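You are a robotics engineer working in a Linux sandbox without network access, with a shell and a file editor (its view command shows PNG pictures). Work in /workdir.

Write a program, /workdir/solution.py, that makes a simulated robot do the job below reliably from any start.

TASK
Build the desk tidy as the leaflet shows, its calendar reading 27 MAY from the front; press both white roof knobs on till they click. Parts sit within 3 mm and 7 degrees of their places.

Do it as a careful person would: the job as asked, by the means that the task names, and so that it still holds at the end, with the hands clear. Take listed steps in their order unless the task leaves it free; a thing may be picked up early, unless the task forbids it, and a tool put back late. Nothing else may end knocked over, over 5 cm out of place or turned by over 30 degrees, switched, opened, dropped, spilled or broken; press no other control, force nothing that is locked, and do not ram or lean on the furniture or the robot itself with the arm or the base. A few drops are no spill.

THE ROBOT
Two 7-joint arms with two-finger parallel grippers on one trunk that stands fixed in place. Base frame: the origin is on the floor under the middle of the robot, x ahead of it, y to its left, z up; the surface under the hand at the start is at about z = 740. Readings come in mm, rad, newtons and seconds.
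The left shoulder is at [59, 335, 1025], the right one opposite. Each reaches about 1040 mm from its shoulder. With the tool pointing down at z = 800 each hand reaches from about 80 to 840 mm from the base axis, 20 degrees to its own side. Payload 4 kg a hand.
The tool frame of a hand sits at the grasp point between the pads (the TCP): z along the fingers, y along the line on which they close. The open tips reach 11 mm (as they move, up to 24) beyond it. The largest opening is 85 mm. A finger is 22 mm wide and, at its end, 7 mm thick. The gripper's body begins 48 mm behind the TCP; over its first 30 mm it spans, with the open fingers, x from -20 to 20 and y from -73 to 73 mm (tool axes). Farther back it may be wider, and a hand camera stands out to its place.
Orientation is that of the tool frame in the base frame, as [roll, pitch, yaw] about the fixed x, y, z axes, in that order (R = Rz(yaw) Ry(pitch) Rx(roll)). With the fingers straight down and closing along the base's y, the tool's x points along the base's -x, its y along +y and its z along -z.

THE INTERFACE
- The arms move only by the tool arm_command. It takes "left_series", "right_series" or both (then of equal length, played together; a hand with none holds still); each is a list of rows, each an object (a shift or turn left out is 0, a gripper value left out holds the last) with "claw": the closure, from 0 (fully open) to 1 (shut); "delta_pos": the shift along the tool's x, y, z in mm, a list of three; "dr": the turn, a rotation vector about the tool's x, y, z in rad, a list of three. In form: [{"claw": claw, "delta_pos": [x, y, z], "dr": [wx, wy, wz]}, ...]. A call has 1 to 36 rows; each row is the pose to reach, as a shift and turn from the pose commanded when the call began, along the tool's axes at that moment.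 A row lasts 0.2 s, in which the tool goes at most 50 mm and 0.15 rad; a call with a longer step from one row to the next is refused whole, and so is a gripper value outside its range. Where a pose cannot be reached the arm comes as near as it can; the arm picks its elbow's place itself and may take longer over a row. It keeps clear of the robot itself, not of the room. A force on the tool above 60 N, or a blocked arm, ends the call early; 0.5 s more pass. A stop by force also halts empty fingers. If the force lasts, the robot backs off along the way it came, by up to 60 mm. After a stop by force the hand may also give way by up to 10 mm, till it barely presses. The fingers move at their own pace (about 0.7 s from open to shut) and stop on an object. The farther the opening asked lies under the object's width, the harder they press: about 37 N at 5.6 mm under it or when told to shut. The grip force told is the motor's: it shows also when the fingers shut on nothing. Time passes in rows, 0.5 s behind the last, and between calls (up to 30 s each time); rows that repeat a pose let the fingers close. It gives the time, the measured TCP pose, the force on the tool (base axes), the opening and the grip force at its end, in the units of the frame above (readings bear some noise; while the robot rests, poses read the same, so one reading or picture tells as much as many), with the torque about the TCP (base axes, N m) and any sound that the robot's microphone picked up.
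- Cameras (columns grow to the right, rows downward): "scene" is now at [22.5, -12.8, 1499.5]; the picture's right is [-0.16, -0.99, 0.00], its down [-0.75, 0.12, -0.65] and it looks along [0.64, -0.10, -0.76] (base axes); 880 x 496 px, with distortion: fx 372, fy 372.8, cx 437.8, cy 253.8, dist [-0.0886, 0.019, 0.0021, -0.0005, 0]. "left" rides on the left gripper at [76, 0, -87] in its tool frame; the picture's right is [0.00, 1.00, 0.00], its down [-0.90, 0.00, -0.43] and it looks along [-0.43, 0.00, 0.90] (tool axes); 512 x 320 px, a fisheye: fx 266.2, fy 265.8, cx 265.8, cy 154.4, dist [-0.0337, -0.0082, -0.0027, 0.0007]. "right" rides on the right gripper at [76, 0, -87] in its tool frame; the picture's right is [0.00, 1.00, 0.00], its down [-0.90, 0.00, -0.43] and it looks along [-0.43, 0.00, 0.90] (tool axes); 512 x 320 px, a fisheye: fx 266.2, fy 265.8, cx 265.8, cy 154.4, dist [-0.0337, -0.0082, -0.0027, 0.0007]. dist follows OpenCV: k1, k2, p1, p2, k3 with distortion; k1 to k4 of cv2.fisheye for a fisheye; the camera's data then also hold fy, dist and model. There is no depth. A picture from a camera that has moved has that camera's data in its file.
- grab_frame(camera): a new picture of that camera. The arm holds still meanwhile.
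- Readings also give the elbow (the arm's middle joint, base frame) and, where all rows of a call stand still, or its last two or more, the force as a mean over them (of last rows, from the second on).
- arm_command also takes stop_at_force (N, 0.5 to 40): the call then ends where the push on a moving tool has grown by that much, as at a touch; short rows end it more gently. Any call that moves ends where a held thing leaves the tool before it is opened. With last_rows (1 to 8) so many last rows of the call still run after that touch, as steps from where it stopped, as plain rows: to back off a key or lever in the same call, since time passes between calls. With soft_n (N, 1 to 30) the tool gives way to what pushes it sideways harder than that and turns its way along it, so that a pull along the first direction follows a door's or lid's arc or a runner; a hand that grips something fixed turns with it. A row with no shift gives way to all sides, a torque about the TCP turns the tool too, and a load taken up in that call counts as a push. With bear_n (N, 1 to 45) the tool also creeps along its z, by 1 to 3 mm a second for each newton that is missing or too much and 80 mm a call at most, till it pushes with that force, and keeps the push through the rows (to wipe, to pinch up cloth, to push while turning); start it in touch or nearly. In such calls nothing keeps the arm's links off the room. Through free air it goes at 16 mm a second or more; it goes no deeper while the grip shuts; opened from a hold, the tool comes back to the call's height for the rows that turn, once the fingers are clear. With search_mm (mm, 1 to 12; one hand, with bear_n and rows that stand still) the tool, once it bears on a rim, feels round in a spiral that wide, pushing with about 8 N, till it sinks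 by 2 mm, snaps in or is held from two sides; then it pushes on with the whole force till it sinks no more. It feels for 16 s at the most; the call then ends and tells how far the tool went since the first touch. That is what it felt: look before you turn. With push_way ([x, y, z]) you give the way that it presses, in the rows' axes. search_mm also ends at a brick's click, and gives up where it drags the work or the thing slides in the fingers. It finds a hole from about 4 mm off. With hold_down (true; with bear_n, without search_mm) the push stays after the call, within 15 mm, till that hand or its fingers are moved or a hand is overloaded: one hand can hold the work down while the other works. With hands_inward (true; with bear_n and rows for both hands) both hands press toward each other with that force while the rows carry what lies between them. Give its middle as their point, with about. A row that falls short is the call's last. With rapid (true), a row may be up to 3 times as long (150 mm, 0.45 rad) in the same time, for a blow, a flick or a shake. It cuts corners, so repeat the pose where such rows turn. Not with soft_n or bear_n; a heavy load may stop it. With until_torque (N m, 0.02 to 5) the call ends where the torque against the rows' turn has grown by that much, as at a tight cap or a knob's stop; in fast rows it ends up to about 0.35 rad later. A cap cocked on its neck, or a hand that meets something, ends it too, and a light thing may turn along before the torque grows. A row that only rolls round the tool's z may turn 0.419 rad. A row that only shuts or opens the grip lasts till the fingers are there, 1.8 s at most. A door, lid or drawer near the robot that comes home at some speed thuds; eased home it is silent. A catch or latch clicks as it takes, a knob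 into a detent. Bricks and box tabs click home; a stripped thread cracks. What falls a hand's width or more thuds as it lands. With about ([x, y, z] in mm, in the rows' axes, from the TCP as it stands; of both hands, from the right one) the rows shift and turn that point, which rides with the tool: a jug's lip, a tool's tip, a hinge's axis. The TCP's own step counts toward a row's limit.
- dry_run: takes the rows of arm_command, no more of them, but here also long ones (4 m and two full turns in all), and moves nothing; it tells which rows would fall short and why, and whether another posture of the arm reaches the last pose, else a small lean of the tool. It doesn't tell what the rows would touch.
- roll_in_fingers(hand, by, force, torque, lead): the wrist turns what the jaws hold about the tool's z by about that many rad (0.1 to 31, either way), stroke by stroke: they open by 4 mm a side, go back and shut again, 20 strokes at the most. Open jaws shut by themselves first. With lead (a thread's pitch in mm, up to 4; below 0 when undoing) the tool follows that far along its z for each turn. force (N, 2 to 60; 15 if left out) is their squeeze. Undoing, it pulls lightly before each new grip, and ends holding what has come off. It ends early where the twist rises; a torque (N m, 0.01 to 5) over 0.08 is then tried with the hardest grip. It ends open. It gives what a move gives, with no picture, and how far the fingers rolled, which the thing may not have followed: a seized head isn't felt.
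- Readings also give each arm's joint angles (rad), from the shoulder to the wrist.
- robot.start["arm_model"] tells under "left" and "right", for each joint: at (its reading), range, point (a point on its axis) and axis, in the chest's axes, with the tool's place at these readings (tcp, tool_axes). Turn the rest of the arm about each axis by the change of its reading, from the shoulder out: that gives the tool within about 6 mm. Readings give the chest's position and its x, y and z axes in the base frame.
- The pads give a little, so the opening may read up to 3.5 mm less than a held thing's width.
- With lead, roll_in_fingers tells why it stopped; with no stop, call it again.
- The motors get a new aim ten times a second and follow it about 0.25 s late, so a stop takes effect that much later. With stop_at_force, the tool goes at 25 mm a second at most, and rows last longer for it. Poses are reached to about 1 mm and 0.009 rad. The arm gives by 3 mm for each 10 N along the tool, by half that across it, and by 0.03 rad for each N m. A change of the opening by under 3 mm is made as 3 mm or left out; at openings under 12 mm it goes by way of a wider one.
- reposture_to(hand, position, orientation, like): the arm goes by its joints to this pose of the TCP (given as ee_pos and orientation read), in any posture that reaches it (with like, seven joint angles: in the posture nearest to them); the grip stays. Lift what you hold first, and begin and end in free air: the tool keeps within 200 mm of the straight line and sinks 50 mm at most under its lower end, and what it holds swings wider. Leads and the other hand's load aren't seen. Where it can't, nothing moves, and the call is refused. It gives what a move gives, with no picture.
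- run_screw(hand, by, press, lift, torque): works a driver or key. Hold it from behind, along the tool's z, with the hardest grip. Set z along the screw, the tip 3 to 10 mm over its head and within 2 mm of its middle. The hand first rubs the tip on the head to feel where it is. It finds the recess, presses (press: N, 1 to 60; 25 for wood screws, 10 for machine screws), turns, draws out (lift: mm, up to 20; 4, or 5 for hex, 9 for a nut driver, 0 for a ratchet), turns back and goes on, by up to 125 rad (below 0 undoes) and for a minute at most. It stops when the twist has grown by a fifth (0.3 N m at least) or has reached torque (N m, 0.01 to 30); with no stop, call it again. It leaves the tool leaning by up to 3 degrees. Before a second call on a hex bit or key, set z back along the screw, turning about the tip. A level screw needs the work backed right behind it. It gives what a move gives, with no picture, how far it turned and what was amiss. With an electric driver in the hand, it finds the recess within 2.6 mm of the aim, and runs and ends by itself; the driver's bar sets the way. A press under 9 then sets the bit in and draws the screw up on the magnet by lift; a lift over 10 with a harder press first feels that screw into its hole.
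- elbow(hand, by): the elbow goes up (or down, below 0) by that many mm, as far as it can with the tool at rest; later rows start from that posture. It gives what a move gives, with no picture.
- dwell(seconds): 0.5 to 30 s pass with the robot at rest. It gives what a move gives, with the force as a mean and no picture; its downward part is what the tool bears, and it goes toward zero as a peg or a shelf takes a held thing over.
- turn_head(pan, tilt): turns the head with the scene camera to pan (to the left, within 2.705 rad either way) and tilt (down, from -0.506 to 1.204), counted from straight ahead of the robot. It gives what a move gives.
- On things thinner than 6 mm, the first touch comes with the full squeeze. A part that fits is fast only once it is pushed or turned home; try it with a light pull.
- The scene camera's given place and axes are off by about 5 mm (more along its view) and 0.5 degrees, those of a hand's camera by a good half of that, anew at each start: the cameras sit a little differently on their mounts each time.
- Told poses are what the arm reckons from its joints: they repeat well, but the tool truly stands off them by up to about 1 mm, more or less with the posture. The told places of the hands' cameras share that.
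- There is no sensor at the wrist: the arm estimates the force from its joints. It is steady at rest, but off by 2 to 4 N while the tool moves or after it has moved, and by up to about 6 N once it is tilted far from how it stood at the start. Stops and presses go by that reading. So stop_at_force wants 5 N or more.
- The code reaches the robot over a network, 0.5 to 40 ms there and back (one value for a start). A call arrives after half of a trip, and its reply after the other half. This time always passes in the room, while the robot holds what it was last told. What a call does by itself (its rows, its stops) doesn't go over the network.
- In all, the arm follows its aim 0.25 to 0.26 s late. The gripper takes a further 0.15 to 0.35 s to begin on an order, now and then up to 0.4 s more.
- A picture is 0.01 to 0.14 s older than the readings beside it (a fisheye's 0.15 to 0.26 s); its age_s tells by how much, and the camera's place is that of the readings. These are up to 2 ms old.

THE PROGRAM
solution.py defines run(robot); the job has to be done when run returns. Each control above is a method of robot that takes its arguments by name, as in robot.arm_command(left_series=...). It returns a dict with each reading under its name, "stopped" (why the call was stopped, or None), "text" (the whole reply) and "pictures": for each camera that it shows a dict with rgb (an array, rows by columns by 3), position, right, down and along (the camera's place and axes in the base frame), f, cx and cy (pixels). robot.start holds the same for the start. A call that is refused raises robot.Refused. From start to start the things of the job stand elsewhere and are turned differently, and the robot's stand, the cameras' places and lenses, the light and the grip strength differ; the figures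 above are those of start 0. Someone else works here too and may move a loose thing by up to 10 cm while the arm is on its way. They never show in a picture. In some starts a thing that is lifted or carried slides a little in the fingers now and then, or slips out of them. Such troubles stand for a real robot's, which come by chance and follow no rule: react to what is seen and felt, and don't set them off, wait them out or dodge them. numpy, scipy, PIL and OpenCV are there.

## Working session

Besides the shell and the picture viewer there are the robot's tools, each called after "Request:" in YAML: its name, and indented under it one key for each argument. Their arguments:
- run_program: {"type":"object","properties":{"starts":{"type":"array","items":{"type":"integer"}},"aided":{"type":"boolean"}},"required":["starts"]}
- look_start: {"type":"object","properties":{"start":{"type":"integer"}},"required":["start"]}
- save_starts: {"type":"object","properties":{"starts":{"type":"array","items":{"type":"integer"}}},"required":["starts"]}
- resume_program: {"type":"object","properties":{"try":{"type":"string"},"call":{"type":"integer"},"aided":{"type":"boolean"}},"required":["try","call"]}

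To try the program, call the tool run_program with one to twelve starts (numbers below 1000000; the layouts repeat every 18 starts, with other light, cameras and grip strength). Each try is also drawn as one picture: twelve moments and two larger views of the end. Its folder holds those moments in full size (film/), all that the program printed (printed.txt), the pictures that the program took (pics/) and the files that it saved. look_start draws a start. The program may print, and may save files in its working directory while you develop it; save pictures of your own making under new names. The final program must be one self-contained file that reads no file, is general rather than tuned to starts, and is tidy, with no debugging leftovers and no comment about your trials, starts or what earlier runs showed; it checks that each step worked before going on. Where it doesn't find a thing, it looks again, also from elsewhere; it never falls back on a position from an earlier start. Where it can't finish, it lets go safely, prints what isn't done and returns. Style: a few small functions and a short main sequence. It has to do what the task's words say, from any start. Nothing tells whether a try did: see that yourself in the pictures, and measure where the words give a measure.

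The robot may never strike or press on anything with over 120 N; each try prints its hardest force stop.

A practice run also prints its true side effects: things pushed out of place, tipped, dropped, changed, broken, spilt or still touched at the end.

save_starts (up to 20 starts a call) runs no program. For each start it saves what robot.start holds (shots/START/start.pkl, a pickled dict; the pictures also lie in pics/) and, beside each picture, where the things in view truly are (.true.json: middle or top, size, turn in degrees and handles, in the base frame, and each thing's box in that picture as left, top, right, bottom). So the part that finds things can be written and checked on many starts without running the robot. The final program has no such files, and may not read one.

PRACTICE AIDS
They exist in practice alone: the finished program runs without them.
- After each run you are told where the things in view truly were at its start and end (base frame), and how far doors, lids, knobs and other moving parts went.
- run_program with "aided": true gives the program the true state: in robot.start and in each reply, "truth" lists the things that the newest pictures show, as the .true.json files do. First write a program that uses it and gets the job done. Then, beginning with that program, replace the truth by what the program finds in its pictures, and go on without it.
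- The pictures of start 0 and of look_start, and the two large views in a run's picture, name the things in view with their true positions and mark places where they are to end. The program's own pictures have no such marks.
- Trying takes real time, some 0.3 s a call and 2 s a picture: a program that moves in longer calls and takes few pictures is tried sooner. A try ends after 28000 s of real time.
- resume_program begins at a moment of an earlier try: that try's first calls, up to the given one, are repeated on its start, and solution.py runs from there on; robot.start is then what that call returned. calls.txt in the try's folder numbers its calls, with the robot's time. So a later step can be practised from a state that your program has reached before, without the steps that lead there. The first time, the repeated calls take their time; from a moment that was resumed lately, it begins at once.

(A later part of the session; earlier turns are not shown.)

Request:
run_program:
  starts: [306,307,309,311,313,314,316,318,319,320,322,323]
  aided: true

```text
start 306: the program ran to its end; ended at 1861 s after 1163 calls; force stops 0; side effects: none; picture: runs/027_start306/film.png
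truly, at the start (base frame, mm): desk tidy base middle [582.0, -36.0, 746.0], turned 154.0 degrees; tidy back wall middle [788.0, -48.0, 783.0], turned -88.0 degrees; tall inner wall middle [735.0, 291.0, 798.0], turned -78.0 degrees; tall inner wall middle [762.0, 167.0, 798.0], turned -78.0 degrees; end wall middle [716.0, 380.0, 783.0], turned -78.0 degrees; end wall middle [744.0, 251.0, 783.0], turned -78.0 degrees; front panel middle [632.0, 330.0, 779.0], turned 102.0 degrees; front panel middle [654.0, 232.0, 779.0], turned -78.0 degrees; pen divider middle [753.0, 208.0, 779.0], turned -78.0 degrees; pen divider middle [725.0, 337.0, 779.0], turned -78.0 degrees; little drawer middle [474.0, -411.0, 752.0], turned 178.0 degrees; calendar shelf middle [436.0, -310.0, 757.0], turned 172.0 degrees; green month bar middle [495.0, -209.0, 746.0], turned -139.0 degrees; blue month bar middle [776.0, -400.0, 752.0], turned -6.0 degrees; white month bar middle [749.0, -456.0, 752.0], turned -179.0 degrees; pink date cube middle [615.0, -178.0, 758.0], turned -104.0 degrees
truly, at the end (base frame, mm): desk tidy base middle [487.0, 11.0, 746.0], turned -96.0 degrees; tidy back wall middle [510.0, 9.0, 784.0], turned -96.0 degrees; tall inner wall middle [489.0, 49.0, 799.0], turned -96.0 degrees; tall inner wall middle [482.0, -26.0, 799.0], turned -96.0 degrees; end wall middle [497.0, 119.0, 784.0], turned -96.0 degrees; end wall middle [475.0, -97.0, 784.0], turned -96.0 degrees; front panel middle [469.0, 95.0, 788.0], turned 84.0 degrees; front panel middle [453.0, -66.0, 788.0], turned -96.0 degrees; pen divider middle [478.0, -63.0, 788.0], turned -96.0 degrees; pen divider middle [493.0, 86.0, 788.0], turned -96.0 degrees; little drawer middle [473.0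, 13.0, 765.0], turned -96.0 degrees; calendar shelf middle [478.0, 12.0, 796.0], turned -96.0 degrees; white month bar middle [455.0, 15.0, 791.0], turned -96.0 degrees; pink date cube middle [469.0, 32.0, 815.0], turned -96.0 degrees; cream date cube middle [466.0, -5.0, 815.0], turned -96.0 degrees; tidy roof middle [477.0, 13.0, 840.0], turned -96.0 degrees
right end wall: it slipped out of the fingers
right end wall: the fingers missed it
right end wall: the right arm has no free way
right end wall: it slipped out of the fingers
right divider: it slipped out of the fingers
roof: there is no way to grip it as it lies

start 307: the program ran to its end; ended at 1231 s after 621 calls; force stops 0; side effects: none; picture: runs/027_start307/film.png
truly, at the start (base frame, mm): desk tidy base middle [472.0, -4.0, 746.0], turned 5.0 degrees; tidy back wall middle [668.0, -61.0, 783.0], turned -87.0 degrees; tall inner wall middle [602.0, 281.0, 798.0], turned -91.0 degrees; tall inner wall middle [599.0, 155.0, 798.0], turned -91.0 degrees; end wall middle [603.0, 372.0, 783.0], turned -91.0 degrees; end wall middle [601.0, 240.0, 783.0], turned -91.0 degrees; front panel middle [511.0, 343.0, 779.0], turned 89.0 degrees; front panel middle [509.0, 243.0, 779.0], turned -91.0 degrees; pen divider middle [600.0, 196.0, 779.0], turned -91.0 degrees; pen divider middle [602.0, 328.0, 779.0], turned -91.0 degrees; little drawer middle [752.0, -423.0, 756.0], turned -97.0 degrees; calendar shelf middle [323.0, -364.0, 757.0], turned -10.0 degrees; green month bar middle [544.0, -147.0, 746.0], turned 51.0 degrees; blue month bar middle [439.0, -180.0, 746.0], turned -75.0 degrees; white month bar middle [859.0, -223.0, 746.0], turned 101.0 degrees; pink date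 cube middle [655.0, -575.0, 758.0], turned -48.0 degrees
truly, at the end (base frame, mm): desk tidy base middle [400.0, 20.0, 746.0], turned -84.0 degrees; tidy back wall middle [424.0, 23.0, 784.0], turned 96.0 degrees; tall inner wall middle [395.0, 57.0, 799.0], turned -84.0 degrees; tall inner wall middle [403.0, -17.0, 799.0], turned -84.0 degrees; end wall middle [388.0, 128.0, 784.0], turned -84.0 degrees; end wall middle [410.0, -88.0, 784.0], turned -84.0 degrees; front panel middle [366.0, 98.0, 788.0], turned 96.0 degrees; front panel middle [382.0, -63.0, 788.0], turned -84.0 degrees; pen divider middle [390.0, 355.0, 755.0], turned 162.0 degrees; pen divider middle [347.0, 249.0, 743.0], turned -149.0 degrees; little drawer middle [752.0, -423.0, 756.0], turned -97.0 degrees; calendar shelf middle [323.0, -364.0, 757.0], turned -10.0 degrees; green month bar middle [544.0, -147.0, 746.0], turned 51.0 degrees; blue month bar middle [439.0, -180.0, 746.0], turned -75.0 degrees; white month bar middle [859.0, -223.0, 746.0], turned 101.0 degrees; pink date cube middle [655.0, -575.0, 758.0], turned -48.0 degrees
left tall wall: it slipped out of the fingers
left front panel: it slipped out of the fingers
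right front panel: the tidy is no longer where it was; trying again
Stopped: the left divider is not to be found
Not done: left divider, right divider, drawer, shelf, green bar, blue bar, white bar, pink cube, cream cube, roof, left knob, right knob, flower

start 309: the program ran to its end; ended at 2517 s after 1200 calls; force stops 0; side effects: none; picture: runs/027_start309/film.png
truly, at the start (base frame, mm): desk tidy base middle [602.0, 74.0, 746.0], turned -90.0 degrees; tidy back wall middle [716.0, 80.0, 783.0], turned -95.0 degrees; tall inner wall middle [567.0, 413.0, 798.0], turned -81.0 degrees; tall inner wall middle [587.0, 289.0, 798.0], turned -81.0 degrees; end wall middle [552.0, 503.0, 783.0], turned -81.0 degrees; end wall middle [573.0, 373.0, 783.0], turned -81.0 degrees; front panel middle [466.0, 457.0, 779.0], turned 99.0 degrees; front panel middle [482.0, 359.0, 779.0], turned -81.0 degrees; pen divider middle [581.0, 329.0, 779.0], turned -81.0 degrees; pen divider middle [559.0, 459.0, 779.0], turned -81.0 degrees; little drawer middle [672.0, -153.0, 758.0], turned 175.0 degrees; calendar shelf middle [412.0, -374.0, 757.0], turned 108.0 degrees; green month bar middle [557.0, -418.0, 746.0], turned -64.0 degrees; blue month bar middle [429.0, 63.0, 746.0], turned -2.0 degrees; white month bar middle [328.0, -173.0, 746.0], turned 72.0 degrees; pink date cube middle [622.0, -324.0, 764.0], turned 151.0 degrees
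truly, at the end (base frame, mm): desk tidy base middle [544.0, 75.0, 746.0], turned -90.0 degrees; tidy back wall middle [568.0, 75.0, 784.0], turned -90.0 degrees; tall inner wall middle [543.0, 113.0, 799.0], turned -90.0 degrees; tall inner wall middle [543.0, 37.0, 799.0], turned -89.0 degrees; end wall middle [543.0, 184.0, 784.0], turned -90.0 degrees; end wall middle [543.0, -34.0, 784.0], turned -90.0 degrees; front panel middle [518.0, 156.0, 788.0], turned 90.0 degrees; front panel middle [518.0, -6.0, 788.0], turned -90.0 degrees; pen divider middle [543.0, 0.0, 788.0], turned -89.0 degrees; pen divider middle [543.0, 149.0, 788.0], turned -90.0 degrees; little drawer middle [529.0, 75.0, 765.0], turned -89.0 degrees; calendar shelf middle [536.0, 75.0, 796.0], turned -90.0 degrees; green month bar middle [538.0, 76.0, 791.0], turned 90.0 degrees; blue month bar middle [526.0, 75.0, 791.0], turned -90.0 degrees; white month bar middle [328.0, -173.0, 746.0], turned 72.0 degrees; pink date cube middle [622.0, -324.0, 764.0], turned 151.0 degrees
right tall wall: it slipped out of the fingers
Stopped: the white bar is not to be found
Not done: white bar, pink cube, cream cube, roof, left knob, right knob, flower

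start 311: the program ran to its end; ended at 2369 s after 1257 calls; force stops 0; side effects: none; picture: runs/027_start311/film.png
truly, at the start (base frame, mm): desk tidy base middle [540.0, -95.0, 746.0], turned -130.0 degrees; tidy back wall middle [740.0, -86.0, 783.0], turned -88.0 degrees; tall inner wall middle [695.0, 256.0, 798.0], turned -81.0 degrees; tall inner wall middle [715.0, 131.0, 798.0], turned -81.0 degrees; end wall middle [680.0, 345.0, 783.0], turned -81.0 degrees; end wall middle [701.0, 215.0, 783.0], turned -81.0 degrees; front panel middle [594.0, 300.0, 779.0], turned 99.0 degrees; front panel middle [610.0, 201.0, 779.0], turned -81.0 degrees; pen divider middle [708.0, 172.0, 779.0], turned -81.0 degrees; pen divider middle [687.0, 302.0, 779.0], turned -81.0 degrees; little drawer middle [545.0, -582.0, 752.0], turned -173.0 degrees; calendar shelf middle [667.0, -615.0, 757.0], turned 6.0 degrees; green month bar middle [342.0, -507.0, 746.0], turned -85.0 degrees; blue month bar middle [872.0, -293.0, 746.0], turned 180.0 degrees; white month bar middle [870.0, -524.0, 746.0], turned -17.0 degrees; pink date cube middle [409.0, -395.0, 758.0], turned -95.0 degrees
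truly, at the end (base frame, mm): desk tidy base middle [482.0, -10.0, 746.0], turned -89.0 degrees; tidy back wall middle [506.0, -9.0, 784.0], turned 91.0 degrees; tall inner wall middle [481.0, 28.0, 799.0], turned -89.0 degrees; tall inner wall middle [482.0, -47.0, 799.0], turned -90.0 degrees; end wall middle [480.0, 99.0, 784.0], turned -89.0 degrees; end wall middle [483.0, -118.0, 784.0], turned -89.0 degrees; front panel middle [455.0, 71.0, 788.0], turned 91.0 degrees; front panel middle [458.0, -91.0, 788.0], turned -89.0 degrees; pen divider middle [483.0, -84.0, 788.0], turned 91.0 degrees; pen divider middle [481.0, 65.0, 788.0], turned -89.0 degrees; little drawer middle [468.0, -10.0, 765.0], turned -89.0 degrees; calendar shelf middle [474.0, -10.0, 796.0], turned -89.0 degrees; white month bar middle [451.0, -10.0, 791.0], turned -90.0 degrees; pink date cube middle [462.0, 8.0, 815.0], turned -89.0 degrees; cream date cube middle [464.0, -28.0, 815.0], turned -90.0 degrees; tidy roof middle [473.0, -10.0, 840.0], turned 91.0 degrees
blue bar: it slipped out of the fingers
flower: it slipped out of the fingers
Stopped: the flower is not to be found
Not done: flower

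start 313: the program ran to its end; ended at 1871 s after 1142 calls; force stops 0; side effects: none; picture: runs/027_start313/film.png
truly, at the start (base frame, mm): desk tidy base middle [479.0, 92.0, 746.0], turned -177.0 degrees; tidy back wall middle [687.0, 47.0, 783.0], turned -93.0 degrees; tall inner wall middle [593.0, 407.0, 798.0], turned -64.0 degrees; tall inner wall middle [648.0, 293.0, 798.0], turned -64.0 degrees; end wall middle [553.0, 488.0, 783.0], turned -64.0 degrees; end wall middle [611.0, 370.0, 783.0], turned -64.0 degrees; front panel middle [484.0, 420.0, 779.0], turned 116.0 degrees; front panel middle [528.0, 330.0, 779.0], turned -64.0 degrees; pen divider middle [630.0, 330.0, 779.0], turned -64.0 degrees; pen divider middle [573.0, 449.0, 779.0], turned -64.0 degrees; little drawer middle [567.0, -213.0, 758.0], turned -82.0 degrees; calendar shelf middle [513.0, -37.0, 757.0], turned -161.0 degrees; green month bar middle [501.0, -469.0, 746.0], turned 113.0 degrees; blue month bar middle [531.0, -137.0, 752.0], turned -1.0 degrees; white month bar middle [725.0, -264.0, 749.0], turned -4.0 degrees; pink date cube middle [416.0, -337.0, 761.0], turned 34.0 degrees
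truly, at the end (base frame, mm): desk tidy base middle [395.0, 57.0, 746.0], turned -98.0 degrees; tidy back wall middle [419.0, 54.0, 784.0], turned -98.0 degrees; tall inner wall middle [399.0, 95.0, 799.0], turned -99.0 degrees; tall inner wall middle [388.0, 20.0, 799.0], turned -99.0 degrees; end wall middle [410.0, 165.0, 784.0], turned -99.0 degrees; end wall middle [378.0, -50.0, 784.0], turned -98.0 degrees; front panel middle [381.0, 141.0, 788.0], turned 82.0 degrees; front panel middle [358.0, -19.0, 788.0], turned -98.0 degrees; pen divider middle [383.0, -16.0, 788.0], turned -98.0 degrees; pen divider middle [405.0, 131.0, 788.0], turned -99.0 degrees; little drawer middle [380.0, 60.0, 765.0], turned -99.0 degrees; calendar shelf middle [386.0, 59.0, 796.0], turned -98.0 degrees; white month bar middle [364.0, 63.0, 791.0], turned -98.0 degrees; pink date cube middle [378.0, 78.0, 815.0], turned -99.0 degrees; cream date cube middle [373.0, 42.0, 815.0], turned -99.0 degrees; tidy roof middle [385.0, 58.0, 840.0], turned -98.0 degrees
drawer: the fingers missed it
pink cube: it slipped out of the fingers
flower: it slipped out of the fingers

start 314: the program ran to its end; ended at 1644 s after 1012 calls; force stops 0; side effects: none; picture: runs/027_start314/film.png
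truly, at the start (base frame, mm): desk tidy base middle [472.0, 38.0, 746.0], turned -138.0 degrees; tidy back wall middle [728.0, 64.0, 783.0], turned -88.0 degrees; tall inner wall middle [572.0, 399.0, 798.0], turned -107.0 degrees; tall inner wall middle [535.0, 278.0, 798.0], turned -107.0 degrees; end wall middle [598.0, 485.0, 783.0], turned -107.0 degrees; end wall middle [560.0, 359.0, 783.0], turned -107.0 degrees; front panel middle [501.0, 483.0, 779.0], turned 73.0 degrees; front panel middle [472.0, 387.0, 779.0], turned -107.0 degrees; pen divider middle [547.0, 317.0, 779.0], turned -107.0 degrees; pen divider middle [586.0, 443.0, 779.0], turned -107.0 degrees; little drawer middle [627.0, -247.0, 758.0], turned -155.0 degrees; calendar shelf middle [498.0, -447.0, 757.0], turned -11.0 degrees; green month bar middle [745.0, -415.0, 746.0], turned 107.0 degrees; blue month bar middle [446.0, -255.0, 746.0], turned -55.0 degrees; white month bar middle [496.0, -327.0, 749.0], turned -156.0 degrees; pink date cube middle [564.0, -124.0, 764.0], turned 33.0 degrees
truly, at the end (base frame, mm): desk tidy base middle [448.0, 14.0, 746.0], turned -98.0 degrees; tidy back wall middle [472.0, 10.0, 784.0], turned 82.0 degrees; tall inner wall middle [453.0, 51.0, 799.0], turned -99.0 degrees; tall inner wall middle [442.0, -23.0, 799.0], turned -99.0 degrees; end wall middle [463.0, 121.0, 784.0], turned -99.0 degrees; end wall middle [432.0, -93.0, 784.0], turned -99.0 degrees; front panel middle [435.0, 98.0, 788.0], turned 81.0 degrees; front panel middle [411.0, -62.0, 788.0], turned -98.0 degrees; pen divider middle [437.0, -60.0, 788.0], turned -99.0 degrees; pen divider middle [459.0, 88.0, 788.0], turned -99.0 degrees; little drawer middle [434.0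, 16.0, 765.0], turned -99.0 degrees; calendar shelf middle [440.0, 15.0, 796.0], turned -99.0 degrees; white month bar middle [417.0, 20.0, 791.0], turned -98.0 degrees; pink date cube middle [432.0, 36.0, 815.0], turned -99.0 degrees; cream date cube middle [427.0, -1.0, 815.0], turned -100.0 degrees; tidy roof middle [439.0, 15.0, 840.0], turned -99.0 degrees
cream cube: it slipped out of the fingers
right knob: it slipped out of the fingers

start 316: the program ran to its end; ended at 1309 s after 780 calls; force stops 0; side effects: none; picture: runs/027_start316/film.png
truly, at the start (base frame, mm): desk tidy base middle [360.0, 64.0, 746.0], turned 12.0 degrees; tidy back wall middle [666.0, -59.0, 783.0], turned -67.0 degrees; tall inner wall middle [516.0, 313.0, 798.0], turned -105.0 degrees; tall inner wall middle [484.0, 191.0, 798.0], turned -105.0 degrees; end wall middle [539.0, 401.0, 783.0], turned -105.0 degrees; end wall middle [505.0, 274.0, 783.0], turned -105.0 degrees; front panel middle [442.0, 395.0, 779.0], turned 75.0 degrees; front panel middle [417.0, 298.0, 779.0], turned -105.0 degrees; pen divider middle [494.0, 231.0, 779.0], turned -105.0 degrees; pen divider middle [528.0, 359.0, 779.0], turned -105.0 degrees; little drawer middle [683.0, -483.0, 758.0], turned -25.0 degrees; calendar shelf middle [491.0, -82.0, 757.0], turned -6.0 degrees; green month bar middle [368.0, -192.0, 746.0], turned -117.0 degrees; blue month bar middle [554.0, -36.0, 746.0], turned -91.0 degrees; white month bar middle [587.0, -408.0, 752.0], turned 17.0 degrees; pink date cube middle [482.0, -271.0, 763.0], turned 35.0 degrees
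truly, at the end (base frame, mm): desk tidy base middle [357.0, 13.0, 746.0], turned -98.0 degrees; tidy back wall middle [380.0, 10.0, 784.0], turned -98.0 degrees; tall inner wall middle [361.0, 51.0, 799.0], turned -99.0 degrees; tall inner wall middle [350.0, -24.0, 799.0], turned -99.0 degrees; end wall middle [371.0, 121.0, 784.0], turned -99.0 degrees; end wall middle [340.0, -94.0, 784.0], turned -98.0 degrees; front panel middle [343.0, 98.0, 788.0], turned 81.0 degrees; front panel middle [319.0, -62.0, 788.0], turned -98.0 degrees; pen divider middle [345.0, -60.0, 788.0], turned -98.0 degrees; pen divider middle [366.0, 87.0, 788.0], turned -99.0 degrees; little drawer middle [340.0, 16.0, 765.0], turned -99.0 degrees; calendar shelf middle [291.0, 24.0, 782.0], turned -99.0 degrees; green month bar middle [274.0, 28.0, 746.0], turned -98.0 degrees; blue month bar middle [198.0, 33.0, 746.0], turned -85.0 degrees; white month bar middle [588.0, -407.0, 752.0], turned 18.0 degrees; pink date cube middle [482.0, -271.0, 763.0], turned 35.0 degrees
drawer: the fingers missed it
blue bar: there is no way to grip it as it lies
blue bar: there is no way to grip it as it lies
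blue bar: it is not as it was
Stopped: the blue bar is not to be found
Not done: blue bar, white bar, pink cube, cream cube, roof, left knob, right knob, flower

start 318: the program ran to its end; ended at 3008 s after 1797 calls; force stops 0; side effects: none; picture: runs/027_start318/film.png
truly, at the start (base frame, mm): desk tidy base middle [572.0, -19.0, 746.0], turned -30.0 degrees; tidy back wall middle [809.0, 41.0, 783.0], turned -81.0 degrees; tall inner wall middle [684.0, 307.0, 798.0], turned -89.0 degrees; tall inner wall middle [686.0, 181.0, 798.0], turned -89.0 degrees; end wall middle [682.0, 398.0, 783.0], turned -89.0 degrees; end wall middle [685.0, 266.0, 783.0], turned -89.0 degrees; front panel middle [590.0, 365.0, 779.0], turned 91.0 degrees; front panel middle [593.0, 265.0, 779.0], turned -89.0 degrees; pen divider middle [686.0, 222.0, 779.0], turned -89.0 degrees; pen divider middle [683.0, 354.0, 779.0], turned -89.0 degrees; little drawer middle [751.0, -388.0, 758.0], turned -20.0 degrees; calendar shelf middle [560.0, -210.0, 757.0], turned -133.0 degrees; green month bar middle [668.0, -377.0, 752.0], turned -52.0 degrees; blue month bar middle [445.0, -353.0, 746.0], turned -146.0 degrees; white month bar middle [541.0, -392.0, 746.0], turned -121.0 degrees; pink date cube middle [754.0, -573.0, 758.0], turned 32.0 degrees
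truly, at the end (base frame, mm): desk tidy base middle [476.0, 5.0, 746.0], turned -89.0 degrees; tidy back wall middle [500.0, 6.0, 784.0], turned -89.0 degrees; tall inner wall middle [475.0, 43.0, 799.0], turned -89.0 degrees; tall inner wall middle [476.0, -32.0, 799.0], turned -90.0 degrees; end wall middle [474.0, 114.0, 784.0], turned -90.0 degrees; end wall middle [476.0, -103.0, 784.0], turned -89.0 degrees; front panel middle [450.0, 86.0, 788.0], turned 90.0 degrees; front panel middle [451.0, -76.0, 788.0], turned -89.0 degrees; pen divider middle [476.0, -69.0, 788.0], turned -89.0 degrees; pen divider middle [474.0, 80.0, 788.0], turned -90.0 degrees; little drawer middle [461.0, 5.0, 765.0], turned -89.0 degrees; calendar shelf middle [467.0, 5.0, 796.0], turned -90.0 degrees; white month bar middle [444.0, 5.0, 791.0], turned -90.0 degrees; pink date cube middle [456.0, 24.0, 815.0], turned -90.0 degrees; cream date cube middle [457.0, -14.0, 815.0], turned -90.0 degrees; tidy roof middle [466.0, 6.0, 840.0], turned 90.0 degrees
right tall wall: it slipped out of the fingers
left end wall: it does not go in; trying again
drawer: it is not as it was
roof: there is no way to grip it as it lies
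roof: it slipped out of the fingers
left knob: it slipped out of the fingers
left knob: it does not go in; trying again
left knob: it does not go in; trying again
left knob: it does not go in
left knob: it does not go in; trying again
left knob: it does not go in; trying again
left knob: it does not go in
^^^^^^^^^^^^^^^^^^^^^^^^^^^^^^^^^^^^^^^^^^^^^^^^^^^^^^^^^^^^^
                                      like=(q * self.signs).tolist()))
                                      ^^^^^^^^^^^^^^^^^^^^^^^^^^^^^^^
  File "solution.py", line 2321, in call
    raise TimeoutError("dev cap")
TimeoutError: dev cap

start 319: the program ran to its end; ended at 1617 s after 982 calls; force stops 0; side effects: none; picture: runs/027_start319/film.png
truly, at the start (base frame, mm): desk tidy base middle [629.0, 85.0, 746.0], turned 93.0 degrees; tidy back wall middle [763.0, 77.0, 783.0], turned -89.0 degrees; tall inner wall middle [698.0, 402.0, 798.0], turned -104.0 degrees; tall inner wall middle [668.0, 279.0, 798.0], turned -104.0 degrees; end wall middle [720.0, 490.0, 783.0], turned -104.0 degrees; end wall middle [688.0, 362.0, 783.0], turned -104.0 degrees; front panel middle [623.0, 482.0, 779.0], turned 76.0 degrees; front panel middle [599.0, 385.0, 779.0], turned -104.0 degrees; pen divider middle [678.0, 319.0, 779.0], turned -104.0 degrees; pen divider middle [709.0, 447.0, 779.0], turned -104.0 degrees; little drawer middle [717.0, -461.0, 752.0], turned 2.0 degrees; calendar shelf middle [490.0, -256.0, 757.0], turned -7.0 degrees; green month bar middle [461.0, 53.0, 746.0], turned -68.0 degrees; blue month bar middle [395.0, -107.0, 746.0], turned -179.0 degrees; white month bar middle [822.0, -270.0, 752.0], turned -124.0 degrees; pink date cube middle [511.0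, -463.0, 758.0], turned -171.0 degrees
truly, at the end (base frame, mm): desk tidy base middle [367.0, 63.0, 746.0], turned -87.0 degrees; tidy back wall middle [391.0, 64.0, 784.0], turned 93.0 degrees; tall inner wall middle [364.0, 100.0, 799.0], turned -87.0 degrees; tall inner wall middle [368.0, 25.0, 799.0], turned -87.0 degrees; end wall middle [360.0, 171.0, 784.0], turned -87.0 degrees; end wall middle [372.0, -46.0, 784.0], turned -86.0 degrees; front panel middle [336.0, 142.0, 788.0], turned 93.0 degrees; front panel middle [346.0, -19.0, 788.0], turned -87.0 degrees; pen divider middle [370.0, -12.0, 788.0], turned -86.0 degrees; pen divider middle [362.0, 137.0, 788.0], turned -87.0 degrees; little drawer middle [352.0, 62.0, 765.0], turned -86.0 degrees; calendar shelf middle [358.0, 62.0, 796.0], turned -87.0 degrees; white month bar middle [336.0, 61.0, 791.0], turned -87.0 degrees; pink date cube middle [346.0, 81.0, 815.0], turned -87.0 degrees; cream date cube middle [348.0, 43.0, 815.0], turned -86.0 degrees; tidy roof middle [357.0, 63.0, 840.0], turned -87.0 degrees
blue bar: it slipped out of the fingers
roof: there is no way to grip it as it lies
left knob: it slipped out of the fingers

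start 320: the program ran to its end; ended at 2514 s after 1736 calls; force stops 0; side effects: none; picture: runs/027_start320/film.png
truly, at the start (base frame, mm): desk tidy base middle [455.0, 4.0, 746.0], turned -87.0 degrees; tidy back wall middle [690.0, 98.0, 783.0], turned -94.0 degrees; tall inner wall middle [523.0, 333.0, 798.0], turned -81.0 degrees; tall inner wall middle [543.0, 208.0, 798.0], turned -81.0 degrees; end wall middle [509.0, 423.0, 783.0], turned -81.0 degrees; end wall middle [530.0, 292.0, 783.0], turned -81.0 degrees; front panel middle [423.0, 378.0, 779.0], turned 99.0 degrees; front panel middle [439.0, 279.0, 779.0], turned -81.0 degrees; pen divider middle [537.0, 249.0, 779.0], turned -81.0 degrees; pen divider middle [516.0, 379.0, 779.0], turned -81.0 degrees; little drawer middle [564.0, 67.0, 752.0], turned 158.0 degrees; calendar shelf middle [622.0, -414.0, 763.0], turned -1.0 degrees; green month bar middle [402.0, -448.0, 746.0], turned 92.0 degrees; blue month bar middle [663.0, -304.0, 752.0], turned -12.0 degrees; white month bar middle [413.0, -340.0, 746.0], turned 177.0 degrees; pink date cube middle [349.0, -145.0, 758.0], turned 75.0 degrees
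truly, at the end (base frame, mm): desk tidy base middle [445.0, -2.0, 746.0], turned -84.0 degrees; tidy back wall middle [468.0, 1.0, 784.0], turned -84.0 degrees; tall inner wall middle [439.0, 36.0, 799.0], turned -83.0 degrees; tall inner wall middle [448.0, -39.0, 799.0], turned -84.0 degrees; end wall middle [431.0, 106.0, 784.0], turned -83.0 degrees; end wall middle [456.0, -109.0, 784.0], turned -84.0 degrees; front panel middle [410.0, 76.0, 788.0], turned 96.0 degrees; front panel middle [428.0, -85.0, 788.0], turned -84.0 degrees; pen divider middle [452.0, -76.0, 788.0], turned -83.0 degrees; pen divider middle [435.0, 72.0, 788.0], turned -84.0 degrees; little drawer middle [430.0, -3.0, 765.0], turned -83.0 degrees; calendar shelf middle [435.0, -3.0, 796.0], turned -84.0 degrees; white month bar middle [413.0, -5.0, 791.0], turned -84.0 degrees; pink date cube middle [423.0, 14.0, 815.0], turned -83.0 degrees; cream date cube middle [427.0, -22.0, 815.0], turned -83.0 degrees; tidy roof middle [435.0, -3.0, 840.0], turned -83.0 degrees
cream cube: it slipped out of the fingers
left knob: it slipped out of the fingers
left knob: it does not go in; trying again
left knob: it does not go in; trying again
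left knob: it does not go in
right knob: it slipped out of the fingers
right knob: it does not go in; trying again
right knob: it does not go in; trying again
right knob: it does not go in
right knob: it does not go in; trying again
right knob: it does not go in; trying again
right knob: it does not go in

start 322: the program ran to its end; ended at 1342 s after 755 calls; force stops 0; side effects: tidy shelf is still touched; picture: runs/027_start322/film.png
truly, at the start (base frame, mm): desk tidy base middle [452.0, 224.0, 746.0], turned 59.0 degrees; tidy back wall middle [792.0, 81.0, 783.0], turned -86.0 degrees; tall inner wall middle [735.0, 416.0, 798.0], turned -76.0 degrees; tall inner wall middle [766.0, 293.0, 798.0], turned -76.0 degrees; end wall middle [712.0, 504.0, 783.0], turned -76.0 degrees; end wall middle [745.0, 376.0, 783.0], turned -76.0 degrees; front panel middle [631.0, 451.0, 779.0], turned 104.0 degrees; front panel middle [656.0, 354.0, 779.0], turned -76.0 degrees; pen divider middle [756.0, 333.0, 779.0], turned -76.0 degrees; pen divider middle [723.0, 461.0, 779.0], turned -76.0 degrees; little drawer middle [678.0, -252.0, 758.0], turned 28.0 degrees; calendar shelf middle [478.0, -206.0, 757.0], turned 10.0 degrees; green month bar middle [598.0, -103.0, 752.0], turned 167.0 degrees; blue month bar middle [592.0, 79.0, 746.0], turned 96.0 degrees; white month bar middle [893.0, -235.0, 746.0], turned 150.0 degrees; pink date cube middle [816.0, -282.0, 764.0], turned 77.0 degrees
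truly, at the end (base frame, mm): desk tidy base middle [468.0, 63.0, 746.0], turned -88.0 degrees; tidy back wall middle [491.0, 64.0, 784.0], turned -88.0 degrees; tall inner wall middle [465.0, 101.0, 799.0], turned -89.0 degrees; tall inner wall middle [468.0, 26.0, 799.0], turned -87.0 degrees; end wall middle [463.0, 172.0, 784.0], turned -89.0 degrees; end wall middle [470.0, -45.0, 784.0], turned -87.0 degrees; front panel middle [439.0, 144.0, 788.0], turned 92.0 degrees; front panel middle [444.0, -19.0, 788.0], turned -88.0 degrees; pen divider middle [469.0, -11.0, 788.0], turned 93.0 degrees; pen divider middle [464.0, 138.0, 788.0], turned -89.0 degrees; little drawer middle [454.0, 62.0, 765.0], turned -87.0 degrees; calendar shelf middle [425.0, 73.0, 883.0], turned -85.0 degrees; green month bar middle [597.0, -107.0, 752.0], turned 176.0 degrees; blue month bar middle [593.0, 76.0, 746.0], turned 96.0 degrees; white month bar middle [893.0, -235.0, 746.0], turned 150.0 degrees; pink date cube middle [816.0, -282.0, 764.0], turned 77.0 degrees
back wall: it slipped out of the fingers
left end wall: it slipped out of the fingers
left end wall: it slipped out of the fingers
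drawer: it slipped out of the fingers
shelf: it slipped out of the fingers
shelf: it does not go in; trying again
shelf: the right arm has no free way; trying again
shelf: the right arm has no free way
shelf: the right arm has no free way
shelf: the right arm has no free way
shelf: the right arm has no free way
shelf: the right arm has no free way
shelf: the right arm has no free way
shelf: the right arm has no free way
shelf: the right arm has no free way
shelf: the right arm has no free way
shelf: the right arm has no free way
shelf: the right arm has no free way
Stopped: the shelf would not go in its place
Not done: shelf, green bar, blue bar, white bar, pink cube, cream cube, roof, left knob, right knob, flower
Not withdrawn: the right arm has no free way

start 323: the program ran to its end; ended at 1828 s after 1085 calls; force stops 0; side effects: none; picture: runs/027_start323/film.png
truly, at the start (base frame, mm): desk tidy base middle [560.0, -65.0, 746.0], turned 167.0 degrees; tidy back wall middle [783.0, 0.0, 783.0], turned -87.0 degrees; tall inner wall middle [642.0, 312.0, 798.0], turned -100.0 degrees; tall inner wall middle [620.0, 188.0, 798.0], turned -100.0 degrees; end wall middle [658.0, 401.0, 783.0], turned -100.0 degrees; end wall middle [635.0, 272.0, 783.0], turned -100.0 degrees; front panel middle [562.0, 387.0, 779.0], turned 80.0 degrees; front panel middle [545.0, 289.0, 779.0], turned -100.0 degrees; pen divider middle [627.0, 228.0, 779.0], turned -100.0 degrees; pen divider middle [651.0, 358.0, 779.0], turned -100.0 degrees; little drawer middle [824.0, -485.0, 752.0], turned -95.0 degrees; calendar shelf middle [746.0, -364.0, 763.0], turned 31.0 degrees; green month bar middle [575.0, 110.0, 746.0], turned -18.0 degrees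; blue month bar middle [433.0, -277.0, 746.0], turned 100.0 degrees; white month bar middle [979.0, -279.0, 746.0], turned -39.0 degrees; pink date cube middle [621.0, -294.0, 764.0], turned 104.0 degrees
truly, at the end (base frame, mm): desk tidy base middle [452.0, -3.0, 746.0], turned -92.0 degrees; tidy back wall middle [476.0, -4.0, 784.0], turned 88.0 degrees; tall inner wall middle [453.0, 34.0, 799.0], turned -92.0 degrees; tall inner wall middle [450.0, -41.0, 799.0], turned -93.0 degrees; end wall middle [456.0, 105.0, 784.0], turned -92.0 degrees; end wall middle [447.0, -112.0, 784.0], turned -92.0 degrees; front panel middle [429.0, 78.0, 788.0], turned 88.0 degrees; front panel middle [423.0, -83.0, 788.0], turned -92.0 degrees; pen divider middle [448.0, -78.0, 788.0], turned -92.0 degrees; pen divider middle [454.0, 71.0, 788.0], turned -92.0 degrees; little drawer middle [438.0, -2.0, 765.0], turned -93.0 degrees; calendar shelf middle [444.0, -3.0, 796.0], turned -92.0 degrees; white month bar middle [420.0, -2.0, 791.0], turned -92.0 degrees; pink date cube middle [433.0, 17.0, 815.0], turned -92.0 degrees; cream date cube middle [432.0, -20.0, 815.0], turned -92.0 degrees; tidy roof middle [443.0, -3.0, 840.0], turned -92.0 degrees
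right tall wall: it slipped out of the fingers
shelf: it slipped out of the fingers
green bar: there is no way to grip it as it lies
green bar: there is no way to grip it as it lies
green bar: there is no way to grip it as it lies
green bar: there is no way to grip it as it lies
green bar: there is no way to grip it as it lies
cream cube: it slipped out of the fingers
roof: there is no way to grip it as it lies
roof: it slipped out of the fingers
```

```bash
cd /workdir/dev; cat lg.sh; cat cs2.py; for s in 306 307 309 311 313 314 316 318 319 320 322 323; do echo "== $s"; grep -h -E "DROPS|INJECT|END" ../runs/027_start$s/log.txt | cut -c1-150; done
```

```text
#!/bin/bash
# lg.sh run start from [to-pattern]
sed -n "/===== $3/,/${4:-END real}/p" /workdir/runs/$(printf %03d $1)_start$2/log.txt | grep -v "${X:- tidy \| shares \| side }" | sed 's/stopped in row \([0-9]*\).*/STOP\1/; s/stopped.*: the held.*/LEFT/; s/  */ /g' | cut -c1-140
# contact sheet of a run's pictures: cs2.py run start from to [step] [cols]
import sys,glob,cv2,numpy as np,os
r,k,a,b=map(int,sys.argv[1:5]); step=int(sys.argv[5]) if len(sys.argv)>5 else 1; cols=int(sys.argv[6]) if len(sys.argv)>6 else 4
fs=sorted((int(os.path.basename(f).split('_')[0]),f) for f in glob.glob(f'/workdir/runs/{r:03d}_start{k}/pics/*.png'))
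fs=[(i,f) for i,f in fs if a<=i<=b][::step]; w=1600//cols; h=w*5//8; ims=[]
for i,f in fs[:48]:
    im=cv2.resize(cv2.imread(f),(w,h),interpolation=cv2.INTER_AREA); cv2.putText(im,os.path.basename(f)[:-4],(3,14),0,.5,(0,255,255),1); ims.append(im)
ims+=[np.zeros((h,w,3),np.uint8)]*(-len(ims)%cols)
cv2.imwrite('/tmp/a.png',np.vstack([np.hstack(ims[i:i+cols]) for i in range(0,len(ims),cols)])); print(len(fs))
== 306
35@104 DROPS {np.str_('right end wall'): -1, np.str_('right divider'): -1}
278@445 INJECT right end wall [743.04 249.52 868.7 ]
584@968 INJECT right divider [753.46 202.75 814.1 ]
1163@1861 END real 2822.78
== 307
35@103 DROPS {np.str_('blue bar'): 0.34722714694234935, np.str_('white bar'): 0.5154875661645272}
621@1232 END real 1940.26
== 309
35@105 DROPS {np.str_('flower'): 0.37592808936401456, np.str_('right tall wall'): 0.31430444969963367}
172@302 INJECT right tall wall [587.42 210.44 968.68]
1200@2517 END real 3477.15
== 311
35@103 DROPS {np.str_('blue bar'): 0.47165879914977926, np.str_('flower'): 0.5555653099830066}
577@972 INJECT blue bar [724.04   4.16 936.03]
940@1530 INJECT flower [543.67  37.58 893.94]
1257@2369 END real 3364.24
== 313
35@107 DROPS {np.str_('pink cube'): 0.463292065160804, np.str_('flower'): -1}
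703@1138 INJECT pink cube [ 448.9  -151.76  927.08]
1073@1744 INJECT flower [564.32 254.98 802.75]
1142@1871 END real 2874.73
== 314
35@102 DROPS {np.str_('right knob'): 0.34112590188197656, np.str_('cream cube'): -1}
718@1169 INJECT cream cube [ 563.44 -344.7   798.68]
887@1418 INJECT right knob [690.39 -41.89 822.37]
1012@1644 END real 2384.64
== 316
35@101 DROPS {np.str_('cream cube'): 0.45747985145668724, np.str_('flower'): 0.22042118982008282}
780@1309 END real 1993.90
== 318
35@102 DROPS {np.str_('right tall wall'): 0.3190670005318139, np.str_('roof'): -1}
147@273 INJECT right tall wall [632.73  95.82 919.97]
991@1566 INJECT roof [ 835.61 -276.45  792.01]
1796@3008 END real 5039.99
== 319
35@104 DROPS {np.str_('blue bar'): -1, np.str_('left knob'): -1}
585@1007 INJECT blue bar [ 394.9  -106.96  842.88]
864@1430 INJECT left knob [ 744.35 -120.41  788.62]
982@1617 END real 2394.26
== 320
53@142 DROPS {np.str_('left knob'): 0.5143343498307009, np.str_('right knob'): -1}
877@1408 INJECT left knob [ 528.52 -134.46  867.49]
1173@1794 INJECT right knob [ 745.18 -358.07  788.91]
1736@2514 END real 4528.97
== 322
35@105 DROPS {np.str_('back wall'): 0.5878519623335949, np.str_('left end wall'): -1}
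52@142 INJECT back wall [591.18 196.09 903.48]
256@478 INJECT left end wall [714.19 562.6  783.99]
755@1342 END real 2216.39
== 323
35@104 DROPS {np.str_('shelf'): 0.42125031637706356, np.str_('right tall wall'): 0.5630266191228133}
145@281 INJECT right tall wall [536.24  45.69 917.55]
524@885 INJECT shelf [ 653.57 -173.77  853.15]
1085@1828 END real 2807.29
```

```bash
cd /workdir/dev && X="zzzz" ./lg.sh 27 307 "left tall wall" | grep -v " tidy 0.[789]" | head -120
```

```text
85@182 ===== left tall wall
91@189 settle left tall wall 0.73 0.65 0.82 [601.7 281.64 798.03] [0.01 0. 1. ]
91@189 plan left tall wall left slack 0.00 w 6 final True tilts [0. 0.]
94@193 settle left tall wall 0.71 0.53 0.81 [601.91 281.37 798.02] [-0. -0. 1.]
97@199 grip 6 6.00
99@202 MISHAP it slipped out of the fingers
103@206 blobs (1.20,583,217) (0.32,571,343) (0.16,679,-328)
106@209 locate 2.28
109@220 locate 1.06
112@236 locate 1.19
112@236 settle left tall wall 0.82 0.70 0.90 [605.24 245.2 799.61] [-0.53 -0.18 0.83]
112@236 handover 3.89 [ 312.71 -209.34 864. ] [ 0.68 -0.18 -0.71] [-0.48 0.13 -0.87]
112@236 plan left tall wall right slack 0.00 w 6 final True tilts [30. 30.]
112@236 plan left tall wall left slack 0.00 w 6.00 final False tilts [44. 44.]
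117@256 settle left tall wall 0.78 0.68 0.90 [605.21 245.16 799.55] [-0.53 -0.18 0.83]
120@263 grip 6.00 6.00
130@276 held [0.58 0.73 0.73] 0.84 [-0.08 1.14 0.08 0.11 -0.4 0.83]
135@282 held [0.6 0.77 0.59] 0.00 [ 1. -2.27 0.18 -0.47 0.2 -1.91]
138@288 grip 6 6.00
140@291 travel left 3 14.13 18
156@318 held [0.37 0.79 0.79] 0.84 [ 0.18 2.95 0.2 -0.07 0.31 -0.68]
161@321 held [0.76 0.76 0.76] 0.83 [ 0. 0. -0. -0. 0. -0.]
164@331 lower (0,0) 1.69 [-1.8 -2.1 7.9] None
172@338 SITS left tall wall 0.80 [-0.19 0.38 0.35 -0.16 0.1 -0.14]
172@338 ===== right tall wall
179@349 settle right tall wall 0.81 0.80 0.95 [599.52 155.55 798.02] [0. 0.01 1. ]
179@349 plan right tall wall left slack 0.00 w 6 final True tilts [1. 0.]
182@353 settle right tall wall 0.82 0.80 0.95 [599.73 154.97 798.86] [-0. 0.01 1. ]
185@358 grip 6 6.00
199@374 held [0.7 0.73 0.73] 0.75 [ 0. -0. 0. 0. 0. -0.]
202@384 lower (0,0) 0.61 [-1.5 0. 6.3] None
210@390 SITS right tall wall 0.81 [ 0.04 0.27 -0.12 -0.18 0.06 0.19]
210@390 ===== left end wall
217@400 settle left end wall 0.88 0.88 0.88 [603.24 371.48 783.07] [-0.01 -0. 1. ]
217@400 plan left end wall left slack 0.00 w 6 final True tilts [1. 0.]
220@405 settle left end wall 0.87 0.80 0.87 [603.25 372.71 784.06] [-0.01 -0. 1. ]
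223@410 grip 6 6.00
237@428 held [0.53 0.77 0.74] 0.71 [-0.32 7.17 0.28 -0.25 -0.05 -0.12]
242@432 held [0.71 0.75 0.75] 0.76 [ 0. 0. -0. -0. -0. 0.]
245@442 lower (0,0) 0.66 [-1.7 2. 7.4] None
253@449 SITS left end wall 0.81 [ 0.37 0.2 -0.66 -0.51 -0.38 -0.03]
253@449 ===== right end wall
260@460 settle right end wall 0.89 0.89 0.94 [601.2 234.02 783.12] [-0.16 0. 0.99]
260@460 plan right end wall left slack 0.00 w 6 final True tilts [9. 0.]
263@464 settle right end wall 0.91 0.89 0.93 [601.18 234.82 783.97] [-0.16 0. 0.99]
266@469 grip 6 6.00
282@489 held [0.7 0.74 0.74] 0.63 [-0. 0. 0. -0. 0. 0.]
285@498 lower (0,0) 0.52 [-0.6 1.3 6.1] None
293@506 SITS right end wall 0.76 [ 0.32 0.3 -0.38 0. -0.08 -0.12]
293@506 ===== left front panel
300@517 settle left front panel 0.88 0.86 0.64 [510.71 343. 778.99] [ 0. -0.01 1. ]
300@517 plan left front panel left slack 0.00 w 6 final True tilts [15. 15.]
303@524 settle left front panel 0.83 0.75 0.64 [510.49 343.04 779. ] [ 0. -0. 1.]
306@528 grip 6 6.00
308@530 STOPPED arm_command STOP4
308@530 MISHAP it slipped out of the fingers
312@534 blobs (1.70,529,346)
315@537 locate 3.32
318@542 locate 3.14
321@551 locate 3.12
321@551 settle left front panel 0.93 0.91 0.90 [529.42 335.89 755.57] [0. 1. 0.]
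321@551 handover 0.77 [347.63 289.43 885.25] [ 0.04 -0.75 -0.66] [-0.35 0.61 -0.71]
321@551 plan left front panel right slack 0.00 w 6 final True tilts [0. 0.]
321@551 plan left front panel left slack 0.00 w 70.00 final False tilts [20. 20.]
324@560 settle left front panel 0.94 0.91 0.89 [529.48 335.85 755.62] [0. 1. 0.]
327@567 grip 70.00 70.10
335@582 held [0.42 0.72 0.71] 0.43 [ 0.9 -0.52 0.06 0.17 0.29 -0.15]
342@593 held [0.84 0.87 0.26] 0.38 [-0. 0. 0. -0. -0. 0.]
345@600 grip 6 6.00
364@624 held [0.65 0.82 0.82] 0.96 [-0.23 0.49 0.08 -0.06 0.34 -0.22]
367@635 lower (0,0) 1.02 [-0.2 0.2 8. ] None
375@642 SITS left front panel 0.80 [-0.07 -0.4 -0.17 -0.24 0.07 -0.21]
375@642 ===== right front panel
382@652 settle right front panel 0.82 0.79 0.80 [504.19 242.97 778.98] [0.01 0.11 0.99]
382@652 plan right front panel left slack 0.00 w 6 final True tilts [16. 15.]
385@657 settle right front panel 0.78 0.72 0.80 [505.03 243.08 778.78] [-0.01 0.15 0.99]
388@663 grip 6 6.00
398@673 tidy 0.09 [0.1 0.1 0. 0.1 0.2 0.2 0. ] [400.72 19.79 751.83] -84.83
398@673 tidy 0.09 [0.1 0.1 0.1 0.1 0.1 0.1 0.1] [425.99 37.59 752.12] -79.45
399@679 SOUND ['thud']
415@708 held [0.41 0.86 0.86] 0.70 [-1.52 2.79 0.31 -0.05 -0.02 -3.36]
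420@712 held [0.8 0.82 0.82] 0.73 [-0. 0. 0. 0. 0. -0.]
423@723 lower (0,0) 0.80 [-1. 1.3 6.6] None
431@730 SITS right front panel 0.83 [ 0.1 0.41 -0.09 0.27 0.4 0.41]
431@730 ===== left divider
442@747 settle left divider 0.08 0.05 0.00 [582.28 329.24 778.96] [-0.01 0. 1. ]
442@747 blobs (0.89,373,367) (0.53,349,253)
445@751 locate 2.82
448@758 locate 2.94
451@769 locate 0.64
451@769 settle left divider 0.28 0.21 0.66 [396.78 348.28 773.09] [-0.59 0.15 0.79]
454@781 locate 0.40
454@781 settle left divider 0.27 0.18 0.56 [397.64 350.76 767.74] [0.7 0.03 0.72]
457@788 locate 1.64
460@796 locate 2.09
463@808 locate 0.49
463@808 settle left divider 0.22 0.16 0.72 [394.73 347.96 779.99] [-0.62 0.38 0.69]
466@814 locate 0.42
466@814 settle left divider 0.35 0.15 0.47 [392.96 356.99 759.69] [ 0.93 0.36 -0.02]
469@820 blobs (0.92,385,364) (0.11,349,265) (0.06,271,361)
472@827 blobs (0.88,376,361) (0.30,391,-4) (0.29,382,94)
475@832 blobs (0.47,394,358) (0.24,436,25) (0.22,697,-277)
478@836 blobs (0.06,325,-364)
481@839 blobs (0.13,328,-367) (0.03,751,-454) (0.03,793,-472)
484@842 blobs (0.34,766,-430) (0.02,676,-334)
487@845 locate 1.63
490@853 locate 0.84
493@865 locate 0.86
493@865 settle left divider 0.34 0.29 0.22 [ 755.56 -426.96 749.5 ] [-0.99 0.08 0.11]
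496@877 locate 0.85
496@877 settle left divider 0.35 0.21 0.21 [ 755.77 -426.68 750.05] [-1. 0.03 0.04]
499@885 blobs (0.19,325,-361)
502@888 blobs (0.31,772,-439) (0.25,325,-361) (0.20,694,-295)
505@892 blobs (0.36,757,-436) (0.33,688,-295) (0.32,688,-271)
508@896 locate 1.59
511@902 locate 0.50
514@912 locate 0.38
514@912 settle left divider 0.29 0.24 0.12 [ 694.21 -294.51 753.89] [-1. -0.06 0.02]
517@930 locate 0.47
517@930 settle left divider 0.30 0.17 0.17 [ 694.04 -290.69 753.62] [ 1. -0.03 0.08]
```

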